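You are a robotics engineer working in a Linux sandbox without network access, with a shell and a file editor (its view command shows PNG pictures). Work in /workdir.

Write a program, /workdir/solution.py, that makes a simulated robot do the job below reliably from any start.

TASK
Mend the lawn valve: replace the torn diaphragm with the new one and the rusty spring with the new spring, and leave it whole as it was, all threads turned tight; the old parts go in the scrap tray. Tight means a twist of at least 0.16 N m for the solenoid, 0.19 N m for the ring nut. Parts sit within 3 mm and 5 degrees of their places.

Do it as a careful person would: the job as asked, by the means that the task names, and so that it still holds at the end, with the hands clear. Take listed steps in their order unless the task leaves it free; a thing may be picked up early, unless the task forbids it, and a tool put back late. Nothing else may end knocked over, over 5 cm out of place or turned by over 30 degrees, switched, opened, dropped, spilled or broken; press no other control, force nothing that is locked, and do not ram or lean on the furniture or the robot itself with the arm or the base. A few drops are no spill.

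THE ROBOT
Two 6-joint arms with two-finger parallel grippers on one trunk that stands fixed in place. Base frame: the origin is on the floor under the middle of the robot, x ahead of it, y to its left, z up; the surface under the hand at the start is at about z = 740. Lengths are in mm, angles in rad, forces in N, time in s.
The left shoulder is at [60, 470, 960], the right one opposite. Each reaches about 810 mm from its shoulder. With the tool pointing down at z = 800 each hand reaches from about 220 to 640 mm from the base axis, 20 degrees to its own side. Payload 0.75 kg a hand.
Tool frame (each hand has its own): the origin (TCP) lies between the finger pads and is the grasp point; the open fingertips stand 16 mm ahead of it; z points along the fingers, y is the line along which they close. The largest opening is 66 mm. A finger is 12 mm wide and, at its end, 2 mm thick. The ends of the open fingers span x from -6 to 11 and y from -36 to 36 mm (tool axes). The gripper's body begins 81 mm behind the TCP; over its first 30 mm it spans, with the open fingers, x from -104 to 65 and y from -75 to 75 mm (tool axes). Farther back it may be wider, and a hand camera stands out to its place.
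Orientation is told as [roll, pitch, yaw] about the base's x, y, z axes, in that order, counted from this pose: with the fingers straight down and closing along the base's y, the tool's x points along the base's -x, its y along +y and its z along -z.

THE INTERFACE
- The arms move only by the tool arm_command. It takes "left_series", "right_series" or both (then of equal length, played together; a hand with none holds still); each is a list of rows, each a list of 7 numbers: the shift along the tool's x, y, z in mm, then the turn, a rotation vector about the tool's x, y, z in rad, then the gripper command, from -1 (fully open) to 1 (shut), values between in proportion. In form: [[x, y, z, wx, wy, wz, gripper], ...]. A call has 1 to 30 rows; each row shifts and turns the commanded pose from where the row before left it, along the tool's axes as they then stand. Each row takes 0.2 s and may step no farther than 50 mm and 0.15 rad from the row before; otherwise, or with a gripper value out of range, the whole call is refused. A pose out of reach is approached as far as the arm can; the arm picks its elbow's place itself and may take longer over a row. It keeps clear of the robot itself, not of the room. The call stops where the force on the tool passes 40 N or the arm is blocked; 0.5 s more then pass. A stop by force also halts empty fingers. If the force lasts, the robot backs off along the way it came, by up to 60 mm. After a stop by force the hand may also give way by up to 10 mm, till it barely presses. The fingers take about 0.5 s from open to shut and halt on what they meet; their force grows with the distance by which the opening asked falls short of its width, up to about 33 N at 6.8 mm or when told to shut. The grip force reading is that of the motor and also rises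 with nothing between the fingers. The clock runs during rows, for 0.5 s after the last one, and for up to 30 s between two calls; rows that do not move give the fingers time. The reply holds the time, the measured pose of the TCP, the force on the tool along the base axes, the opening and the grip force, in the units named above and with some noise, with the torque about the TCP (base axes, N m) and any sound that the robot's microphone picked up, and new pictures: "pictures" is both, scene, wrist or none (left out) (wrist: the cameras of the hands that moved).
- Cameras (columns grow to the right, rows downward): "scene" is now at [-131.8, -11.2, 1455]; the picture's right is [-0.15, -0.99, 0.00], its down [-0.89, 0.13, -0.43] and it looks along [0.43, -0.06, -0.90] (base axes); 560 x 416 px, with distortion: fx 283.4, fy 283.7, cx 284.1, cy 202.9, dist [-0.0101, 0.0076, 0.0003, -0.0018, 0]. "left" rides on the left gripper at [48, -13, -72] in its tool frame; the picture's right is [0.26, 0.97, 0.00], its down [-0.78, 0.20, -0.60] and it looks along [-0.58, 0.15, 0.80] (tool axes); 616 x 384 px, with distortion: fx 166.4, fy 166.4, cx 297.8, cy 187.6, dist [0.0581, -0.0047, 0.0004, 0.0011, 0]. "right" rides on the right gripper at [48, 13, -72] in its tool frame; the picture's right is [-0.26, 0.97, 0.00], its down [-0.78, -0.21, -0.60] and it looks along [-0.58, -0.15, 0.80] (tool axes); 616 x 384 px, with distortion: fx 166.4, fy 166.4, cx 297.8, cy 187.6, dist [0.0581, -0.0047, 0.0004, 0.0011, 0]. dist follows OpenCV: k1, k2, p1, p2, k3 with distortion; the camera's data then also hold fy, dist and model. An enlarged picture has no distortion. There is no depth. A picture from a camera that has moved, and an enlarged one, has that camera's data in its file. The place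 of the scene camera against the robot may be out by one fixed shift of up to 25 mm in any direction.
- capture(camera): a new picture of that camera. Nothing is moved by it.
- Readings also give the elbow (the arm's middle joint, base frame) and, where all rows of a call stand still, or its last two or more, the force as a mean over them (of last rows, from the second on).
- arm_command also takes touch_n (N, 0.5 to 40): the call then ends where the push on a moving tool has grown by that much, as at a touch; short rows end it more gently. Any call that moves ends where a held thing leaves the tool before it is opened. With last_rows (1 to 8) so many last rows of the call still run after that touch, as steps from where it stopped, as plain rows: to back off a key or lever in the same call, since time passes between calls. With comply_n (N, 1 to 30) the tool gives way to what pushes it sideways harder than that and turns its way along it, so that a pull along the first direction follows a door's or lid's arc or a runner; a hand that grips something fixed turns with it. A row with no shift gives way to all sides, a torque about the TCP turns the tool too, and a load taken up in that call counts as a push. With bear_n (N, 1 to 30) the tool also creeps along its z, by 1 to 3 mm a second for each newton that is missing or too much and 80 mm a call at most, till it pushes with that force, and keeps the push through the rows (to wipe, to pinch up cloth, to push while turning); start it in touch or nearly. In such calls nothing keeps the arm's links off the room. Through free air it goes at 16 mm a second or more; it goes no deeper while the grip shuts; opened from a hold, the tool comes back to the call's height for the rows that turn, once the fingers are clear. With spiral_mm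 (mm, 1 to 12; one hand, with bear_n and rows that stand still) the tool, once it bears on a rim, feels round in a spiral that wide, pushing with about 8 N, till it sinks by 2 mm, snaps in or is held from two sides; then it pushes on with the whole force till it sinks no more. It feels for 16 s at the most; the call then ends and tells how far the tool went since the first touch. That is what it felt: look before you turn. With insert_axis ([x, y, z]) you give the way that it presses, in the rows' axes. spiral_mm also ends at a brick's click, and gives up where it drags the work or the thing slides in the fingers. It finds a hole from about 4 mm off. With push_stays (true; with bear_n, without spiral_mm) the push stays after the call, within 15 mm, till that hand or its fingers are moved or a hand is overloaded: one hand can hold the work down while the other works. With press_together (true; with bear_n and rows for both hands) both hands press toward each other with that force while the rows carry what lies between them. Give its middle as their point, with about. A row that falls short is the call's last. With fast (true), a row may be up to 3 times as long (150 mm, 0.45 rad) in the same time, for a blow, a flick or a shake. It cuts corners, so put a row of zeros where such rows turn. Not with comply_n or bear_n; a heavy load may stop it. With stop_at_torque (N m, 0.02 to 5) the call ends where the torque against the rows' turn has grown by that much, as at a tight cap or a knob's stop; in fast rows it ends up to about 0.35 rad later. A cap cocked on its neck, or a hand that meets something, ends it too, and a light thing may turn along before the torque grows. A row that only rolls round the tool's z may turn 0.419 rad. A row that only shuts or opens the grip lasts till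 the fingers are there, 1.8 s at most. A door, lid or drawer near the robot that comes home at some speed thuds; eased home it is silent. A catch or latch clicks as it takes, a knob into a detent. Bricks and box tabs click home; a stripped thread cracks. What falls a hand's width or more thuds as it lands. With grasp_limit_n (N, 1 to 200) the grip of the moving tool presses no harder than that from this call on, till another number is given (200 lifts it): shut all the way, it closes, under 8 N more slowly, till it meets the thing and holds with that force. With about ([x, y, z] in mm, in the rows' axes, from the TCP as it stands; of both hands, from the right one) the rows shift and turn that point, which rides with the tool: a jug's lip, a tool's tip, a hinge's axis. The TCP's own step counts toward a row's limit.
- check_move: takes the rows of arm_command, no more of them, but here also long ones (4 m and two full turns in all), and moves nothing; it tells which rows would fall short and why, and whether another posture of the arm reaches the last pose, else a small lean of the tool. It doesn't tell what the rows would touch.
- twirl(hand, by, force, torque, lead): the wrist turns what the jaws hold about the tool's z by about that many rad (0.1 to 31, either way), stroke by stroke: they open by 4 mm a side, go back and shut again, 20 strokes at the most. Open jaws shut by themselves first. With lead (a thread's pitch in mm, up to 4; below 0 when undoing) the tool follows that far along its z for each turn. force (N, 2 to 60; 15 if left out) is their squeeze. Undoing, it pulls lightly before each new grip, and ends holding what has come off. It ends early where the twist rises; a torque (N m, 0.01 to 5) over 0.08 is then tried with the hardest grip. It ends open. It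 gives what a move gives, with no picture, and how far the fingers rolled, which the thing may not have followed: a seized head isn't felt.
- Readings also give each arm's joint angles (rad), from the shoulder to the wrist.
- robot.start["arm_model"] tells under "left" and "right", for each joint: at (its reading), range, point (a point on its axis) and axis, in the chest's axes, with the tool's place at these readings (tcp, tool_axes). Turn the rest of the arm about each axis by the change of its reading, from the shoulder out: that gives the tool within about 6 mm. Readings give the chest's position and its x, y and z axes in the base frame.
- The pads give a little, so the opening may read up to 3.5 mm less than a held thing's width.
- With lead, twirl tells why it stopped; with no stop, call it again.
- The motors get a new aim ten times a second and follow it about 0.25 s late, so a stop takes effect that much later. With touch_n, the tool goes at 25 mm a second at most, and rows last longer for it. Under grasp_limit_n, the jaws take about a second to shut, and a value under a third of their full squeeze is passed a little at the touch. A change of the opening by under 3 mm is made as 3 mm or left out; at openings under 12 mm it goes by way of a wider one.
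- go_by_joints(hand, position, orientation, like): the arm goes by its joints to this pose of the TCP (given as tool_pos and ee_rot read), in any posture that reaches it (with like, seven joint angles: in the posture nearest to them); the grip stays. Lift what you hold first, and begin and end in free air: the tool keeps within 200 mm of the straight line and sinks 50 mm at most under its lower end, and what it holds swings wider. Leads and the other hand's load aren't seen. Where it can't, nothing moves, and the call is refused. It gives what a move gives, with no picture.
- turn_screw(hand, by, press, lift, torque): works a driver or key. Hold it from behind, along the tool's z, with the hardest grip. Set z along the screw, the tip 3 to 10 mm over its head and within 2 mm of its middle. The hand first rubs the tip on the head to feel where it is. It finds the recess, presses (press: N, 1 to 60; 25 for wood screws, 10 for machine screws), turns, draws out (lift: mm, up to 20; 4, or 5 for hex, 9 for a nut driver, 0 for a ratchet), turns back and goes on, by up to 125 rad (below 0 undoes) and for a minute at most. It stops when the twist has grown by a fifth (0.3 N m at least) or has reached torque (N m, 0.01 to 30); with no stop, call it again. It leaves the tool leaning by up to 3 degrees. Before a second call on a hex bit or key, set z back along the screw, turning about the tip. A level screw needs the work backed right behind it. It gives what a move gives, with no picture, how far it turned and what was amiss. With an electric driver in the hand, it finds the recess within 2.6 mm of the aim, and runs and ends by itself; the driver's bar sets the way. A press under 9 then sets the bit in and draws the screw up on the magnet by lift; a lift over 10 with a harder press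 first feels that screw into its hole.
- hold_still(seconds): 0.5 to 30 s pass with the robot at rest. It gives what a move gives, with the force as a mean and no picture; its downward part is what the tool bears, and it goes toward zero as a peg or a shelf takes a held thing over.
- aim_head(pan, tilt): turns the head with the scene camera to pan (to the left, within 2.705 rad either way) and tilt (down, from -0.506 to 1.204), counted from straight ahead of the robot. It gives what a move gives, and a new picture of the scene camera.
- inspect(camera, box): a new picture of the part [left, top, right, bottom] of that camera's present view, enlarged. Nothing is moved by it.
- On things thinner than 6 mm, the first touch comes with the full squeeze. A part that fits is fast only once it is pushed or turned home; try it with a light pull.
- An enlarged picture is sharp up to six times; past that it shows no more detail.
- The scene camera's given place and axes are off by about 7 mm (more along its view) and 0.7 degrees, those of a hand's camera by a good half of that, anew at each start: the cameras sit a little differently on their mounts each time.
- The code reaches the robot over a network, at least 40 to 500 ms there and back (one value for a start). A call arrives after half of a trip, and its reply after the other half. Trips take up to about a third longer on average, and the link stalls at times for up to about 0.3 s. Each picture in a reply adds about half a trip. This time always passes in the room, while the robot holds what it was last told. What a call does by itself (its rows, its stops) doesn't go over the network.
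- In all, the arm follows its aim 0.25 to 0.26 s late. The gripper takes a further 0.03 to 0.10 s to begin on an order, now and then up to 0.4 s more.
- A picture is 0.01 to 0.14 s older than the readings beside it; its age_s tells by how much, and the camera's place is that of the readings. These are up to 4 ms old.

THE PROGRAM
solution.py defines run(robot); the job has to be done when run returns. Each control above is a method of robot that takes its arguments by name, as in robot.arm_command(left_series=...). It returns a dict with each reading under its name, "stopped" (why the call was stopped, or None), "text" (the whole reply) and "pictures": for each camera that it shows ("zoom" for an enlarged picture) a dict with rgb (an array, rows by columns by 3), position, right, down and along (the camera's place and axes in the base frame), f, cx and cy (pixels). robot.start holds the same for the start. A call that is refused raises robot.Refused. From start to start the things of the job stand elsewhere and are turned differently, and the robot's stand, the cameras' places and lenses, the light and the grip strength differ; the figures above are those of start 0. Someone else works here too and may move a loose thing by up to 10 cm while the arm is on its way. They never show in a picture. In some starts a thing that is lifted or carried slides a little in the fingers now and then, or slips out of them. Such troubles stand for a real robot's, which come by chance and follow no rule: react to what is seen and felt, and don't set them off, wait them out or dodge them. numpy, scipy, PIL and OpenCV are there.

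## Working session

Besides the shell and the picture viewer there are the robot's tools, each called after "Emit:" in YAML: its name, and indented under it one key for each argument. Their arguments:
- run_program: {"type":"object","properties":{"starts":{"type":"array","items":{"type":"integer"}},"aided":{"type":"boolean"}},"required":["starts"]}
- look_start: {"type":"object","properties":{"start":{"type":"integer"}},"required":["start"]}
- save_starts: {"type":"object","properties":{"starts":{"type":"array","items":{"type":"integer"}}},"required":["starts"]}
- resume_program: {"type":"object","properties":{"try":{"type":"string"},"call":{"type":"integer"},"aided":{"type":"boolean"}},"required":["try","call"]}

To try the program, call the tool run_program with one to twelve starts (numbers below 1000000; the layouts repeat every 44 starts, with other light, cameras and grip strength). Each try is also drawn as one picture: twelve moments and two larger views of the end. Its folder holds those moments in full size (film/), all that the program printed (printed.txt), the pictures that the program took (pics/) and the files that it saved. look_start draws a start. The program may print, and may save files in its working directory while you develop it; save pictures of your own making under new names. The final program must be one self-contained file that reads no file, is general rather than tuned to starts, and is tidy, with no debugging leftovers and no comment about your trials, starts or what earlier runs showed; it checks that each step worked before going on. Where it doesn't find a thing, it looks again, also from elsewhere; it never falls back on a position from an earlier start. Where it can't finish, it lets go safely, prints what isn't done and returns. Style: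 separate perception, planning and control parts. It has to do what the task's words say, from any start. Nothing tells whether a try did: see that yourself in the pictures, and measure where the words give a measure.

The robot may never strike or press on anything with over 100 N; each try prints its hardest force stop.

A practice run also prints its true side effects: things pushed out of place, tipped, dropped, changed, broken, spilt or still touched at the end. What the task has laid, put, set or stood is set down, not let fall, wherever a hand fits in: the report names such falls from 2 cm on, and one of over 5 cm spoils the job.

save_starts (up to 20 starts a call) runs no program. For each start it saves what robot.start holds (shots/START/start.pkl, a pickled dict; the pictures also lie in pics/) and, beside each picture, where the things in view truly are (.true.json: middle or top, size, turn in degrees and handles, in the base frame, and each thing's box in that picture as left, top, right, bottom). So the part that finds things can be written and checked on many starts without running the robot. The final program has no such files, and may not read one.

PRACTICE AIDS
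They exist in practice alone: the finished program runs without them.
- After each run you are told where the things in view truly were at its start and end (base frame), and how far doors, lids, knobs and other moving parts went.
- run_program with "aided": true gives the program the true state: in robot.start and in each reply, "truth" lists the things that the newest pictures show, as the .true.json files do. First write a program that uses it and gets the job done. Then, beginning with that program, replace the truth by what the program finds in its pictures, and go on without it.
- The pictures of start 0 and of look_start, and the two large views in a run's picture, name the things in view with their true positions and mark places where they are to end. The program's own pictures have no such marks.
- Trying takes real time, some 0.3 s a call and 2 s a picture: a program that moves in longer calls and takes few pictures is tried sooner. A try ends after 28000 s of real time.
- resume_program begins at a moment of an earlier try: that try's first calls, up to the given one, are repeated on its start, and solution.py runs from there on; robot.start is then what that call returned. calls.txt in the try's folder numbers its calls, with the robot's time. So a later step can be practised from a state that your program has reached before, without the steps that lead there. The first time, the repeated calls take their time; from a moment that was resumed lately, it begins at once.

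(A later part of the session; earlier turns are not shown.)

```bash
cd /workdir && ls runs/046_start68/z_03[5-9]* runs/046_start68/z_040* runs/046_start68/z_046* | grep jpg; cat mont.py; cat src/d_find.py src/c_shapes.py
```

```text
runs/046_start68/z_0356_new_spring0.jpg
runs/046_start68/z_0356_new_spring1.jpg
runs/046_start68/z_0369_held_new_spring0.jpg
runs/046_start68/z_0373_held_new_spring0.jpg
runs/046_start68/z_0390_new_spring0.jpg
runs/046_start68/z_0396_new_spring0.jpg
runs/046_start68/z_0404_new_spring0.jpg
runs/046_start68/z_0404_new_spring1.jpg
runs/046_start68/z_0460_new_spring0.jpg
runs/046_start68/z_0460_new_spring1.jpg
runs/046_start68/z_0463_new_spring0.jpg
runs/046_start68/z_0469_new_spring0.jpg
import sys
from PIL import Image
def mont(files,out,cols=2,scale=1.0):
    ims=[Image.open(f).convert('RGB') if isinstance(f,str) else Image.fromarray(f) for f in files]
    ims=[i.resize((int(i.width*scale),int(i.height*scale)),Image.LANCZOS) for i in ims]
    w=max(i.width for i in ims);h=max(i.height for i in ims)
    rows=(len(ims)+cols-1)//cols
    M=Image.new('RGB',(w*cols,h*rows))
    for k,i in enumerate(ims): M.paste(i,((k%cols)*w,(k//cols)*h))
    M.save(out)
if __name__=='__main__':
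    mont(sys.argv[4:],sys.argv[1],int(sys.argv[2]),float(sys.argv[3]))


# ======================================================================== perception: finding things

class Chart:
    """A grid over the part of the bench that the arms can get at, onto which pictures are laid flat."""

    def __init__(self, level, cell):
        self.cell = cell
        x, y = np.meshgrid(np.arange(120, 760, cell), np.arange(-760, 760, cell), indexing='ij')
        self.points = np.stack([x, y, np.full(x.shape, level)], -1).astype(float)

    def seen(self, view):
        return view.sees(self.points) & (view.pixels_per_mm(self.points) > 0.2)

    def lay(self, view, tint, unseen=0.0):
        seen = self.seen(view)
        layer = np.full(seen.shape, unseen, np.float32)
        if seen.any():
            layer[seen] = view.sample(view.project(self.points[seen]), tint(view.smooth).astype(np.float32))
        return layer

    def cells(self, places):
        index = np.round((places[:, :2] - self.points[0, 0, :2]) / self.cell).astype(int)
        return tuple(index.clip(0, np.array(self.points.shape[:2]) - 1).T)

    def distance_from(self, mask):
        return cv2.distanceTransform((~mask).astype(np.uint8), cv2.DIST_L2, 5) * self.cell

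    def offsets(self, reach):
        steps = np.arange(-int(reach / self.cell), int(reach / self.cell) + 1) * self.cell
        return np.meshgrid(steps, steps, indexing='ij')

    @staticmethod
    def stands_out(layer, inside, around):
        kernel = inside / inside.sum() - around / around.sum()
        return cv2.filter2D(layer, -1, kernel.astype(np.float32), borderType=cv2.BORDER_REPLICATE)

    def peaks(self, score, least, spacing):
        """Cells of the score's local maxima, best first."""
        cells = np.argwhere((score >= cv2.dilate(score, disc(spacing / self.cell))) & (score > least))
        return sorted(map(tuple, cells), key=lambda cell: -score[cell])


def oblongs(view, tint, size, level):
    """Likely poses of a flat oblong of this half length, half width and height, best first."""
    chart = Chart(level + size[2], 4.0)
    layer = chart.lay(view, tint, unseen=0.4)
    x, y = chart.offsets(norm(size[:2]) + 45)
    yaws, scores = np.arange(24) * np.pi / 24, []
    for c, s in zip(np.cos(yaws), np.sin(yaws)):
        outside = np.maximum(np.abs(c * x + s * y) - size[0], np.abs(c * y - s * x) - size[1])
        scores.append(chart.stands_out(layer, outside < 0, (outside > 4) & (outside < 30)))
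    return [Pose(at_height(chart.points[cell], level), turn(UP * yaws[np.argmax([s[cell] for s in scores])]))
            for cell in chart.peaks(np.max(scores, 0), 0.3, 50)]


def patches(views, part, level):
    """Places on a level where a patch of the part's colour and size stands out, best first."""
    chart = Chart(level + min(part.height / 2, 12), 2.0)
    radius = np.hypot(*chart.offsets(part.patch + 22))
    score = np.max([chart.stands_out(chart.lay(view, part.tint, 0.3), radius < 0.85 * part.patch, radius > part.patch + 8)
                    for view in views], 0)
    return [at_height(chart.points[cell], level) for cell in chart.peaks(score, 0.15, part.patch + 8)]


def best_of(fits):
    return max(fits, key=lambda found: found.share)


def fit_fingers(view, tool, width):
    """The tool's pose as its own camera sees it, which may sit a centimetre off its place on the mount."""
    shape = finger_shape(width)
    starts = [slide(view, shape, tool.shifted(view.camera.axis * depth), 12) for depth in (0, -7, 7, -14, 14)]
    return best_of(fit([view], shape, start, (5, 3, 2, 1, 0.6), 5.0, 0.007, 0.007) for start in starts)


def borne_out(view, found, *pieces):
    """A fit, with its share cut down where one of these pieces of its shape is out of sight or does not agree."""
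    least = min(fit([view], piece, found.pose, (2.5,), 1e-3, 1e-5, 1e-5).share for piece in pieces)
    return found._replace(share=min(found.share, 1.4 * least))


def fit_freely(view, shape, start):
    """Fit a shape of the valve on the hues, then on the plain picture, whose edges are truer where they show."""
    found = fit([view.hues()], shape, start, (9, 5, 3, 2), 20, 0.1, 0.1)
    return found._replace(pose=fit([view], shape, found.pose, (0.8, 0.5), 20, 0.1, 0.1).pose)


def fit_whole_valve(view, guess):
    """The pose of the closed valve, from a camera whose own pose is but roughly known."""
    fits, hues = [], view.hues()
    for start in (guess, slide(hues, plate_shape, guess, 35)):
        plate = fit([hues], plate_shape, start, (12, 6, 3), 20, 0.03, 0.1).pose
        cap = slide(hues, cap_shape, plate, 35).at(UP * VALVE_HEIGHT)
        found = fit_freely(view, whole_valve_shape, Pose(plate.p, swing(plate.axis, cap - plate.p) @ plate.R))
        fits.append(borne_out(hues, found, plate_sides, plate_ends, cap_shape))
    return best_of(fits)


def fit_plate(view, guess, reach):
    """Where the valve stands on its known level; the plate may look a little too large or small for that."""
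    def levelled(pose):
        sight = pose.p - view.camera.p
        return Pose(view.camera.p + sight * (guess.p - view.camera.p)[2] / sight[2], pose.R)

    view = view.hues()
    start, windows = levelled(slide(view, plate_shape, guess, reach)), (max(reach / 2, 4), 4, 3, 2)
    strict, loose = (fit([view], plate_shape, start, windows, (20, 20, play), 1e-4, 0.2) for play in (0.01, 1.0))
    found = loose if loose.share > strict.share + 0.1 else strict
    return borne_out(view, found, plate_sides, plate_ends)._replace(pose=levelled(found.pose))


def middle_of(part, pose):
    return pose.at(UP * part.height / 2)


def lowest(part, pose):
    return min(pose.p[2], pose.at(UP * part.height)[2]) - part.radius * np.sin(pose.tilt)


def grounded(view, part, pose, level):
    """A pose seen in one picture, moved along the line of sight till the part rests on the bench or on a board."""
    sight, height = pose.p - view.camera.p, lowest(part, pose) - level
    return pose.shifted(sight * (np.clip(height, 0, 9) - height) / sight[2])


def suited(views, part, pose, in_valve=False):
    """The pictures and the shape by which a part shows best; the new spring mirrors whatever is round it."""
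    if part is NEW_SPRING:
        views = [(view.glints if in_valve else view.wires)(middle_of(part, pose)) for view in views]
    return views, STEMS.get(part, part.shape) if in_valve else part.shape


def coil_likeness(view, middle):
    """Near 1 where a bright coil lies clear on wood, near 0 on other things."""
    inside, around, wires = view.around(middle, 3, 7), view.around(middle, 20, 26), view.wires(middle)
    return (wires.sample(inside).mean() - wires.sample(around).mean()) / 255 * warm(view.sample(around)).mean()


def fit_part(views, part, guess, reach, in_valve=False):
    """The pose of a part that lies within reach of a guess: as guessed, upright, or in any way that it can lie."""
    (views, shape), middle = suited(views, part, guess, in_valve), middle_of(part, guess)
    others = [tipped(tilt, toward) for tilt in part.tilts for toward in np.arange(7) * 2 * np.pi / 7]
    best = Fit(guess, 0.0, 0)
    for attitude in [guess.R] + [np.eye(3)] * (guess.tilt > 0.05) + others:
        laid = Pose(middle - attitude[:, 2] * part.height / 2, attitude)
        starts = [slide(views[0], shape, laid, reach)] + ([triangulate(views, shape, laid, reach)] if views[1:] else [])
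        found = best_of(fit(views, shape, start, (4, 2, 1.2, 0.8), 6.0, 0.15) for start in starts)
        if found.pose.tilt < 0.1:
            found = fit(views, shape, Pose(middle_of(part, found.pose) - UP * part.height / 2), (1.5, 0.8), 6.0, 0.01)
        if found.count >= 25 and found.share > best.share + (0.06 if best.pose.tilt < 0.1 else 0):
            best = found
        if best.share > 0.85:
            break
    return best


def has_look(view, part, pose, in_valve=False):
    """Whether what has been fitted has the part's colour, or the new spring's wires."""
    middle = middle_of(part, pose)
    if part is NEW_SPRING and in_valve:
        return view.wires(middle).sample(view.around(middle, 7, 9)).mean() > 0.7 * 255
    if part is NEW_SPRING:
        return coil_likeness(view, middle) > 0.45
    pixels = view.project(pose.at(ring_edge(*part.mark, ANY).points))
    return view.sample(pixels, part.tint(view.smooth).astype(np.float32)).mean() > 0.3


def is_convincing(view, part, found):
    """The new spring's outline is vague but its wires are telling; the torn diaphragm's colour tells least."""
    share, count = {NEW_SPRING: (0.35, 50), OLD_DIAPHRAGM: (0.67, 70)}.get(part, (0.6, 0))
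    return found.share > share and found.count >= count and has_look(view, part, found.pose)


def fit_in_valve(views, part, guess):
    """The pose of a part that is upright in the valve at about this place, or else lies awry on it."""
    shown, shape = suited(views, part, guess, True)
    lean = 0.1 if part in SPRINGS else 0.01
    found = best_of(fit(shown, shape, guess.shifted(UP * rise), (4, 2, 1.2, 0.8), 4.0, lean) for rise in (0, 5))
    return found if found.share > 0.6 else best_of([found, fit_part(views, part, guess.shifted(UP * 6), 16, True)])


def is_seated(part, pose, seat):
    miss = middle_of(part, pose) - middle_of(part, seat)
    return norm(miss[:2]) < 2.7 and -3.5 < miss[2] < 1.3 and pose.tilt < 0.2


def fit_held(view, part, held, width):
    """A held part's pose in the tool's axes; the fingers keep it midway between them.

    One picture hardly tells a spring's depth and lean, so these are left as they were unless it is seen to have slid."""
    (view,), shape = suited([view.in_axes_of(view.tool)], part, held)
    shape = squashed(shape, (width + 0.9) / STEM_WIDTH) if part in DIAPHRAGMS else shape
    give = 0.25 if part in SPRINGS else 1.0
    found = fit([view], shape, held, (2.5, 1.5, 0.8), (1.5, 0.3, give), (0.01, 0.04 * give))
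    if found.share < 0.7:
        for lean in (0, -0.2, 0.2):
            start = held @ Pose(UP * part.pinch, turn([0, lean, 0])) @ Pose(-UP * part.pinch)
            other = fit([view], shape, slide(view, shape, start, 10), (4, 2, 1.2, 0.8), (4, 1, 4), (0.02, 0.2))
            pinch = other.pose.at(UP * part.pinch)
            sight = unit(pinch - view.camera.p)
            plausible = abs(pinch[1]) < 1.5 and (pinch - held.at(UP * part.pinch)) @ sight > -10 * give
            if plausible and other.share > max(found.share + 0.15, 0.62):
                found = other
    return found


# ======================================================================== perception: what the things look like
# Each shape maps the eye's place, in the thing's own axes (origin: middle of its foot, z up), to the edges it shows.

FINGER_MIDDLE = 2.6      # the fingertips' middle along the tool's x
FINGER_END = 16.0
OPEN = 66.0


def finger_shape(width):
    def shape(eye):
        pieces = []
        for s in (-1, 1):
            def at(x, y, back):
                return [FINGER_MIDDLE + x, s * (width / 2 + y), FINGER_END - back]
            pieces += [line_edge(at(-4.6, -0.1, 0), at(4.0, -0.1, 0), [0, -0.3 * s, 1], DARK, 12),
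                       line_edge(at(-5.44, 0.0, 1), at(-13.24, 2.19, 24), [-1, 0, 0], DARK, 14),
                       line_edge(at(5.22, 2.57, 2), at(9.82, 12.14, 24), [0.3, s, 0], DARK, 14)]
        return joined(pieces, eye)
    return shape


def finger_hulls(width, margin=0.8):
    hulls = []
    for s in (-1, 1):
        normals = unit([[0, 0, 1], [0, -s, -0.095], [0, s, 0.45], [1, 0, 0.26], [-1, 0, 0.34], [0, 0, -1]])
        points = np.array([[0, 0, 0], [0, s * width / 2, 0], [0, s * (width / 2 + 1.7), 0],
                           [5, 0, 0], [-5.1, 0, 0], [0, 0, -100]]) + [FINGER_MIDDLE, 0, FINGER_END]
        hulls.append(Hull(normals, (normals * points).sum(1) + margin))
    return hulls


PLATE = np.array([100.0, 55.0, 8.0])     # half length, half width, thickness
TRAY = np.array([75.0, 55.0, 28.0])
TRAY_FLOOR = 4.0
VALVE_HEIGHT = 137.0
PIPE_HULL = block([-102, -17, 0], [102, 17, 48])
BODY_HULLS = [drum(27, 0, 70), PIPE_HULL]
TOP_HULLS = [drum(31, 58, 80), drum(20, 78, 101), drum(14.5, 97, 133)]


def plate_edges(eye, which):
    ends = np.array([[1, 1, 0], [-1, 1, 0], [-1, -1, 0], [1, -1, 0]]) * PLATE
    pieces = []
    for a, b in zip(ends[which], np.roll(ends, -1, 0)[which]):
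        outward = unit(a + b)
        level = UP * (0 if outward @ (eye - a) > 0 else PLATE[2])
        pieces.append(line_edge(a + level, b + level, outward, NOT_WOOD, int(norm(a - b) / 5)))
    return joined(pieces, eye, BODY_HULLS + TOP_HULLS)


plate_shape, plate_sides, plate_ends = (partial(plate_edges, which=which) for which in ([0, 1, 2, 3], [0, 2], [1, 3]))


def cap_shape(eye):
    """The solenoid's red cap, in the axes of the valve."""
    return joined(drum_edges(8.4, VALVE_HEIGHT - 3, VALVE_HEIGHT, RED, eye, 36), eye)


def whole_valve_shape(eye):
    return joined([plate_shape(eye), cap_shape(eye)], eye)


def stem_shape(cue):
    return lambda eye: joined(drum_edges(7.1, 4, 17.5, cue, eye, 36), eye, [drum(22, 0, 2.5)])


def diaphragm_shape(brim_cue, stem_cue):
    def shape(eye):
        brim = joined(drum_edges(22, 0.5, 2.5, brim_cue, eye, 64), eye, [drum(8, 4, 19)])
        return joined([brim, stem_shape(stem_cue)(eye)], eye)
    return shape


def spring_shape(cue):
    return lambda eye: joined(drum_edges(9.6, 0.8, 22.2, cue, eye), eye)


def bonnet_shape(eye):
    """What shows of the bonnet and its solenoid while the ring nut rides on it."""
    dome = joined([ring_edge(19.75, 26, GREEN, 72)], eye, [drum(14.5, 38, 69)])
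    neck = ring_edge(13.5, 39.5, -np.array(GREEN), 48, eye, 1)
    return joined([dome, neck] + drum_edges(8.4, 70, 73, RED, eye, 36), eye)


def squashed(shape, factor):
    def narrower(eye):
        edges = shape(eye / [1, factor, 1])
        return edges._replace(points=edges.points * [1, factor, 1], tangents=edges.tangents * [1, factor, 1])
    return narrower


def shares(rgb):
    """The red, green and blue share of each pixel's light."""
    return np.moveaxis(rgb / (rgb.sum(-1, keepdims=True) + 30), -1, 0)


def blue(rgb):
    r, g, b = shares(rgb)
    return ramp(b - np.maximum(r, g), 0.05, 0.15)


def green(rgb):
    r, g, b = shares(rgb)
    return ramp(g - np.maximum(r, b), 0.03, 0.09)


def red(rgb):
    r, g, b = shares(rgb)
    return ramp(r - g - 1.5 * np.abs(g - b), 0.04, 0.1)


def rust(rgb):
    r, g, b = shares(rgb)
    redness = r - g - np.abs(g - b)
    return ramp(redness, 0.03, 0.08) * ramp(redness, 0.25, 0.18)


def warm(rgb):
    r, _, b = shares(rgb)
    return ramp(r - b, 0.03, 0.07)


def faded(rgb):
    """A warm grey that is darker than wood."""
    r, _, b = shares(rgb)
    light = rgb.mean(-1) / max(np.percentile(rgb.mean(-1), 85), 1)
    return ramp(r - b, 0.01, 0.035) * ramp(r - b, 0.16, 0.125) * ramp(light, 0.95, 0.75)


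def grey(rgb):
    """Much less warm than the wood in the picture, and not merely blown out."""
    r, _, b = shares(rgb)
    wood = max(np.percentile(r - b, 80), 0.05)
    return ramp(r - b, 0.75 * wood, 0.45 * wood) * ramp(rgb.max(-1), 250, 235)


def wood_hue(rgb):
    """From 0 for yellow to 1 for red, where the colour is one that wood has; else nan."""
    r, g, b = shares(rgb)
    hue = (r - g) / np.maximum(r - b, 0.01)
    return np.where((r - b > 0.06) & (hue > 0.05) & (hue < 0.7) & (rgb.sum(-1) > 150), hue, np.nan)


# tint: picks out its colour, which it has within patch mm of its axis and on the ring (radius, height) that mark gives;
# pinch: the height at which it is gripped; width: what the grip then reads; opening, force: of the fingers for it;
# seat, entry: its foot's height in the valve, and where it first meets the valve; tilts: how else than upright it can lie.
Part = namedtuple('Part', 'name shape tint patch mark radius height pinch width opening force seat entry tilts')

NUT = Part('ring nut', None, grey, 30, None, 30, 20, 9, 58.3, OPEN, 30, 60, 101, ())
BONNET = Part('bonnet', bonnet_shape, green, 20, (17, 26), 30, 73, 45, 26.6, 48, 30, 64, 74, ())
OLD_SPRING = Part('rusty spring', spring_shape(ANY), rust, 10, (8.5, 21), 9.6, 23, 13, 18.9, 36, 24, 64, 79, (np.pi / 2,))
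NEW_SPRING = OLD_SPRING._replace(name='new spring', shape=spring_shape(LIGHT), tint=grey)
OLD_DIAPHRAGM = Part('torn diaphragm', diaphragm_shape(NOT_WOOD, ANY), faded, 22, (17, 2.5), 22, 19, 12.5, 11.3, 28, 12,
                     60, 70, (0.35,))
NEW_DIAPHRAGM = OLD_DIAPHRAGM._replace(name='new diaphragm', shape=diaphragm_shape(DARK, BLUE), tint=blue, patch=8, mark=(3, 19))
SPRINGS = (OLD_SPRING, NEW_SPRING)
DIAPHRAGMS = (OLD_DIAPHRAGM, NEW_DIAPHRAGM)
SPARES = (NEW_DIAPHRAGM, NEW_SPRING)
SCRAP = (OLD_DIAPHRAGM, OLD_SPRING)
STEMS = {OLD_DIAPHRAGM: stem_shape(ANY), NEW_DIAPHRAGM: stem_shape(BLUE)}     # all that shows of them in the valve
STEM_WIDTH = 14.2
NUT_PITCH = 3.0
NUT_THREAD = 19.7      # how far the nut turns from the start of its thread to its seat


def hulls_of(part, pose):
    drums = [(30, -4, 20), (20, 0, 39), (14.5, 0, 73)] if part is BONNET else [(part.radius, 0, part.height)]
    return [drum(*size).placed(pose) for size in drums]
```

```bash
cd /workdir && cat src/a_geometry.py src/b_fit.py
```

```text
"""Mend a lawn valve: swap its diaphragm and spring, close it tight, scrap the old parts."""
import copy
from collections import namedtuple
from contextlib import suppress
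from functools import partial

import cv2
import numpy as np
from scipy.spatial.transform import Rotation

# ======================================================================== geometry
# Lengths are in mm, angles in rad.

UP = np.array([0.0, 0.0, 1.0])
TOOL_DOWN = np.diag([-1.0, 1.0, -1.0])


def turn(vector):
    return Rotation.from_rotvec(vector).as_matrix()


def turn_vector(matrix):
    return Rotation.from_matrix(matrix).as_rotvec()


def unit(v):
    v = np.asarray(v, float)
    return v / np.maximum(np.linalg.norm(v, axis=-1, keepdims=True), 1e-12)


def norm(v):
    return float(np.linalg.norm(v))


def angle_between(a, b):
    return float(np.arccos(np.clip(unit(a) @ unit(b), -1, 1)))


def swing(a, b):
    """The smallest rotation that takes direction a to direction b."""
    return turn(unit(np.cross(a, b)) * angle_between(a, b))


def wrap(angle, period=2 * np.pi):
    return (angle + period / 2) % period - period / 2


def heading(angle):
    return np.array([np.cos(angle), np.sin(angle), 0.0])


def pointing_down(yaw):
    return turn(UP * yaw) @ TOOL_DOWN


def ramp(value, start, end):
    return np.clip((value - start) / (end - start), 0, 1)


def corners(middle, half):
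    return middle + np.array([[x, y, z] for x in (-1, 1) for y in (-1, 1) for z in (-1, 1)]) * half


def at_height(place, z):
    return np.array([place[0], place[1], z], float)


def apart(a, b):
    """Distance on the level."""
    return np.linalg.norm((np.asarray(a) - b)[..., :2], axis=-1)


def tipped(tilt, toward):
    """Axes whose z leans toward a heading and whose y stays level."""
    return turn(UP * toward) @ turn([0, tilt, 0])


class Pose:
    """A place p with axes R (columns)."""

    def __init__(self, p, R=None):
        self.p = np.array(p, float)
        self.R = np.eye(3) if R is None else np.array(R, float)

    def __matmul__(self, other):
        return Pose(self.at(other.p), self.R @ other.R)

    def at(self, points):
        return np.asarray(points, float) @ self.R.T + self.p

    def local(self, points):
        return (np.asarray(points, float) - self.p) @ self.R

    def inverse(self):
        return Pose(-self.p @ self.R, self.R.T)

    def shifted(self, by):
        return Pose(self.p + by, self.R)

    @property
    def axis(self):
        return self.R[:, 2]

    @property
    def yaw(self):
        return float(np.arctan2(self.R[1, 0], self.R[0, 0]))

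    @property
    def tilt(self):
        return angle_between(self.axis, UP)


def rolled(angle):
    return Pose(np.zeros(3), turn(UP * angle))


def upright(pose):
    return Pose(pose.p, turn(UP * pose.yaw))


# ======================================================================== perception: pictures and edge fitting

# Colour weights whose sum falls where an edge is crossed outward; ANY takes whatever contrast there is.
RED = (1.0, -0.5, -0.5)
GREEN = (-0.5, 1.0, -0.5)
BLUE = (-0.5, -0.5, 1.0)
DARK = (-0.4, -0.4, -0.2)
LIGHT = (0.3, 0.4, 0.3)
NOT_WOOD = (-0.9, -0.3, 0.6)
ANY = (0.0, 0.0, 0.0)

Edges = namedtuple('Edges', 'points tangents outward cues')
Fit = namedtuple('Fit', 'pose share count')


class View:
    """A picture with its camera's pose (axes: right, down, along) and the things known to block its sight."""

    def __init__(self, picture, camera=None):
        self.rgb = np.ascontiguousarray(picture['rgb'])
        self.smooth = cv2.GaussianBlur(self.rgb.astype(np.float32), (0, 0), 0.9)
        self.camera = camera or camera_pose(picture)
        self.f = picture['f']
        self.matrix = np.array([[self.f, 0, picture['cx']], [0, picture.get('fy', self.f), picture['cy']], [0, 0, 1.0]])
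        self.dist = np.array(picture.get('dist', np.zeros(5)), float)
        self.size = np.array(self.rgb.shape[1::-1])
        self.blockers = []

    def in_axes_of(self, pose):
        view, back = copy.copy(self), pose.inverse()
        view.camera, view.blockers = back @ self.camera, [hull.placed(back) for hull in self.blockers]
        return view

    def hues(self):
        """The view without its light and shade, so that the edge of a shadow does not show."""
        view, light = copy.copy(self), self.smooth.mean(2, keepdims=True)
        view.smooth = 270 * (self.smooth - light) / (light + 40)
        return view

    def wires(self, place):
        """The view, showing light wherever it has the fine stripes that a coil of bright wire at this place makes."""
        scale = min(float(self.pixels_per_mm(place)), 20.0)
        grey = np.log(cv2.GaussianBlur(self.rgb.astype(np.float32).mean(2), (0, 0), max(0.7, 0.15 * scale)) + 15)
        slope = np.hypot(cv2.Sobel(grey, -1, 1, 0), cv2.Sobel(grey, -1, 0, 1)) * scale / 8
        slope = cv2.morphologyEx(slope, cv2.MORPH_CLOSE, disc(scale))
        slope = cv2.morphologyEx(slope, cv2.MORPH_OPEN, disc(1.25 * scale))
        view = copy.copy(self)
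        view.smooth = cv2.GaussianBlur(np.dstack([255 * np.tanh((slope / 0.28) ** 2)] * 3), (0, 0), 1.2)
        return view

    def glints(self, place):
        """The view, with the dark gaps filled between the bright wires of a coil at this place."""
        scale = min(float(self.pixels_per_mm(place)), 20.0)
        light = cv2.morphologyEx(self.rgb.min(2).astype(np.float32), cv2.MORPH_CLOSE, disc(scale))
        view = copy.copy(self)
        view.smooth = cv2.GaussianBlur(np.dstack([light] * 3), (0, 0), 1.2)
        return view

    def around(self, place, *radii):
        """The pixels of circles round a place that face the camera."""
        ring = np.array([self.camera.R @ heading(a) for a in np.arange(24) * np.pi / 12])
        return self.project(place + np.vstack([radius * ring for radius in radii]))

    def project(self, points):
        local = self.camera.local(points)
        xy = local[..., :2] / np.maximum(local[..., 2:], 1e-3)
        if self.dist.any():
            k1, k2, p1, p2, _ = self.dist
            x, y = xy[..., 0], xy[..., 1]
            r2 = np.minimum(x * x + y * y, 6.0)
            gain = 1 + k1 * r2 + k2 * r2 * r2
            xy = np.stack([x * gain + 2 * p1 * x * y + p2 * (r2 + 2 * x * x),
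                           y * gain + 2 * p2 * x * y + p1 * (r2 + 2 * y * y)], -1)
        return xy * self.matrix[[0, 1], [0, 1]] + self.matrix[:2, 2]

    def pixels_per_mm(self, points):
        return self.f / np.maximum(self.camera.local(points)[..., 2], 1.0)

    def sees(self, points, border=3):
        pixels = self.project(points)
        clear = (pixels > border).all(-1) & (pixels < self.size - 1 - border).all(-1)
        clear &= self.camera.local(points)[..., 2] > 10
        for blocker in self.blockers:
            clear &= ~blocker.hides(self.camera.p, points)
        return clear

    def sample(self, pixels, image=None):
        flat = np.asarray(pixels, np.float32).reshape(-1, 2)
        padded = np.resize(flat, ((len(flat) + 255) // 256, 256, 2))
        values = cv2.remap(self.smooth if image is None else image, padded, None, cv2.INTER_LINEAR,
                           borderMode=cv2.BORDER_REPLICATE)
        tail = values.shape[2:]
        return values.reshape((-1,) + tail)[:len(flat)].reshape(np.shape(pixels)[:-1] + tail)


def disc(radius):
    return cv2.getStructuringElement(cv2.MORPH_ELLIPSE, (2 * max(int(radius), 1) + 1,) * 2)


def camera_pose(picture):
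    u, _, v = np.linalg.svd(np.array([picture['right'], picture['down'], picture['along']], float).T)
    return Pose(picture['position'], u @ v)


class Hull:
    """A convex body, n . x <= d for each face, that hides what lies behind it."""

    def __init__(self, normals, offsets):
        self.normals, self.offsets = np.array(normals, float), np.array(offsets, float)

    def placed(self, pose):
        normals = self.normals @ pose.R.T
        return Hull(normals, self.offsets + normals @ pose.p)

    def gap(self, points):
        return float((points @ self.normals.T - self.offsets).max(-1).min())

    def hides(self, eye, points):
        rate = (np.asarray(points) - eye) @ self.normals.T
        rate = np.where(np.abs(rate) < 1e-9, 1e-9, rate)
        cut = (self.offsets - self.normals @ eye) / rate
        enter = np.where(rate < 0, cut, 0).max(-1).clip(min=0)
        leave = np.where(rate > 0, cut, 1).min(-1).clip(max=1)
        return enter < leave


def drum(radius, low, high):
    sides = [heading(a) for a in np.arange(20) * np.pi / 10]
    return Hull(sides + [UP, -UP], [radius] * 20 + [high, -low])


def block(low, high):
    return Hull(np.vstack([np.eye(3), -np.eye(3)]), np.r_[high, -np.array(low, float)])


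def line_edge(a, b, outward, cue, count):
    a, b = np.array(a, float), np.array(b, float)
    points = a + np.outer((np.arange(count) + 0.5) / count, b - a)
    return Edges(points, *(np.tile(v, (count, 1)) for v in (unit(b - a), np.array(outward, float), cue)))


def ring_edge(radius, z, cue, count=48, eye=None, side=0):
    """A level circle; side 1 keeps the half of it that a drum of this radius turns to the eye, -1 the other half."""
    angles = (np.arange(count) + 0.5) * 2 * np.pi / count
    radial = np.stack([np.cos(angles), np.sin(angles), 0 * angles], 1)
    if side:
        radial = radial[side * (radial @ eye - radius) > 0]
    return Edges(radial * radius + UP * z, np.cross(UP, radial), radial, np.tile(cue, (len(radial), 1)))


def wall_edges(radius, low, high, cue, eye, count=8):
    """The two outlines of an upright drum."""
    spread = np.arccos(min(radius / max(norm(eye[:2]), 1e-6), 1.0))
    if spread < 0.3:
        return []
    sides = [heading(np.arctan2(eye[1], eye[0]) + s * spread) for s in (-1, 1)]
    return [line_edge(n * radius + UP * low, n * radius + UP * high, n, cue, count) for n in sides]


def drum_edges(radius, low, high, cue, eye, count=48):
    """The outline of an upright drum."""
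    pieces = wall_edges(radius, low, high, cue, eye, count // 6)
    for z, end in ((low, -1), (high, 1)):
        ring = ring_edge(radius, z, cue, count, eye, -1 if end * (eye[2] - z) > 0 else 1)
        pieces.append(ring._replace(outward=ring.outward + end * UP))
    return pieces


def joined(pieces, eye, hulls=()):
    """Edge pieces as one set, without the points that the given bodies hide."""
    edges = Edges(*(np.concatenate(column) for column in zip(*pieces)))
    keep = np.ones(len(edges.points), bool)
    for hull in hulls:
        keep &= ~hull.hides(eye, edges.points)
    return Edges(*(column[keep] for column in edges))


def trace(view, shape, pose):
    """The shape's visible edge points (in its own axes) with their pixels, outward picture normals and cues."""
    edges = shape(pose.local(view.camera.p))
    edges = Edges(*(column[view.sees(pose.at(edges.points))] for column in edges))
    pixels = view.project(pose.at(edges.points))
    along = unit(view.project(pose.at(edges.points + 0.1 * edges.tangents)) - pixels)
    normals = np.stack([along[:, 1], -along[:, 0]], 1)
    outward = view.project(pose.at(edges.points + 0.1 * edges.outward)) - pixels
    normals *= np.where((normals * outward).sum(1) < 0, -1, 1)[:, None]
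    return edges.points, pixels, normals, edges.cues


def contrast(step, cues):
    """How well a colour step (inside minus outside) answers its cue."""
    signed = (step * cues).sum(-1)
    return np.where(np.any(cues != 0, -1), signed, 0.6 * np.linalg.norm(step, axis=-1))


def find_edges(view, pixels, normals, cues, reach):
    """For each point, the offset along its normal (within reach, px) of the best edge, and that edge's strength."""
    half = int(np.ceil(reach.max())) + 2
    offsets = np.arange(-half, half + 1.0)
    line = pixels[:, None] + offsets[:, None] * normals[:, None]
    beside = 1.2 * normals[:, None, ::-1] * [1, -1]
    profile = (view.sample(line) + view.sample(line + beside) + view.sample(line - beside)) / 3
    strength = contrast(profile[:, :-2] - profile[:, 2:], cues[:, None])
    before, here, after = strength[:, :-2], strength[:, 1:-1], strength[:, 2:]
    offsets = offsets[2:-2]
    peak = (here >= before) & (here > after) & (here > 0) & (np.abs(offsets) <= reach[:, None])
    score = np.where(peak, np.sqrt(here.clip(min=0)) * np.exp(-0.7 * (offsets / reach[:, None]) ** 2), 0)
    rows, best = np.arange(len(pixels)), score.argmax(1)
    bend = (before - 2 * here + after)[rows, best].clip(max=-1e-6)
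    fine = (0.5 * (before - after)[rows, best] / bend).clip(-0.5, 0.5)
    return offsets[best] + fine, np.where(score[rows, best] > 0, here[rows, best], 0)


def slide(view, shape, pose, reach):
    """The pose moved across the line of sight, by up to reach, to where the shape's edges have most contrast."""
    points, pixels, normals, cues = trace(view, shape, pose)
    if len(points) < 8:
        return pose
    middle = pose.at(points.mean(0))
    scale = float(view.pixels_per_mm(middle))
    stride = max(1.5, reach * scale / 14)
    grid = np.arange(-14, 15)[np.abs(np.arange(-14, 15)) * stride <= reach * scale + 1] * stride
    shifts = np.stack(np.meshgrid(grid, grid), -1).reshape(-1, 2)
    image = cv2.GaussianBlur(view.smooth, (0, 0), 0.5 * stride)
    moved = pixels + shifts[:, None]
    step = view.sample(moved - stride * normals, image) - view.sample(moved + stride * normals, image)
    score = np.tanh(contrast(step, cues) / 40).mean(1)
    best = shifts[np.argmax(score - 0.03 * np.linalg.norm(shifts, axis=1) / (reach * scale))]
    return pose.shifted(view.camera.R[:, :2] @ best / scale)


def triangulate(views, shape, pose, reach):
    """The pose moved to where the lines of sight meet on which each of the pictures shows the shape best."""
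    for within in (reach, reach / 3):
        places = [slide(view, shape, pose, within).p for view in views]
        sights = [unit(place - view.camera.p) for view, place in zip(views, places)]
        across = [np.eye(3) - np.outer(sight, sight) for sight in sights]
        miss = sum(weight @ (place - pose.p) for weight, place in zip(across, places))
        pose = pose.shifted(np.linalg.solve(sum(across) + 0.01 * np.eye(3), miss))
    return pose


def fit(views, shape, pose, windows, shift=10.0, lean=0.1, spin=1e-4):
    """Fit a shape's pose to the edges in some pictures, searching within each of the windows (mm) in turn.

    shift, lean and spin tell how well the given pose is known. The share is that of edge points which agree."""
    prior = 1 / np.r_[np.broadcast_to(shift, 3), np.broadcast_to(lean, 2), spin]
    first, state = pose, np.zeros(6)

    def moved(s):
        return Pose(first.p + s[:3], first.R @ turn(s[3:]))

    def misses(s):
        at = moved(s).at
        return np.concatenate([((view.project(at(points)) - found) * normals).sum(1) for view, points, found, normals in sights])

    share, count = 0.0, 0
    for window in windows:
        sights, measures = [], []
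        for view in views:
            points, pixels, normals, cues = trace(view, shape, moved(state))
            if len(points) >= 8:
                scale = view.pixels_per_mm(moved(state).at(points))
                reach = (window * scale).clip(2.5, 60)
                offset, strength = find_edges(view, pixels, normals, cues, reach)
                sights.append((view, points, pixels + offset[:, None] * normals, normals))
                measures.append([scale, reach, (strength / 12).clip(0, 1) * (strength > 3)])
        if not sights:
            return Fit(moved(state), 0.0, 0)
        scale, reach, trust = np.hstack(measures)
        for spread in (1.0, 0.6, 0.35, 0.2, 0.2):
            miss = misses(state)
            slope = np.stack([(misses(state + d) - miss) / d.sum() for d in np.diag([0.01] * 3 + [1e-4] * 3)], 1)
            weight = trust / (1 + (miss / np.maximum(spread * reach, 0.7)) ** 2) ** 2
            normal = slope.T @ (slope * weight[:, None]) + np.diag(prior ** 2)
            state = state - np.linalg.solve(normal, slope.T @ (weight * miss) + prior ** 2 * state)
        agree = (np.abs(misses(state)) < np.maximum(1.2, max(0.5, 0.65 * window) * scale)) & (trust > 0)
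        share, count = float(agree.mean()), len(agree)
    return Fit(moved(state), share, count)
```

```bash
cd /workdir && R=runs/046_start68; python3 mont.py /tmp/m.png 3 0.7 $R/z_0356_new_spring0.jpg $R/z_0390_new_spring0.jpg $R/z_0396_new_spring0.jpg $R/z_0404_new_spring0.jpg $R/z_0404_new_spring1.jpg $R/z_0460_new_spring0.jpg $R/z_0460_new_spring1.jpg $R/z_0463_new_spring0.jpg $R/z_0451_new_spring0.jpg
```

```text
(no output)
```

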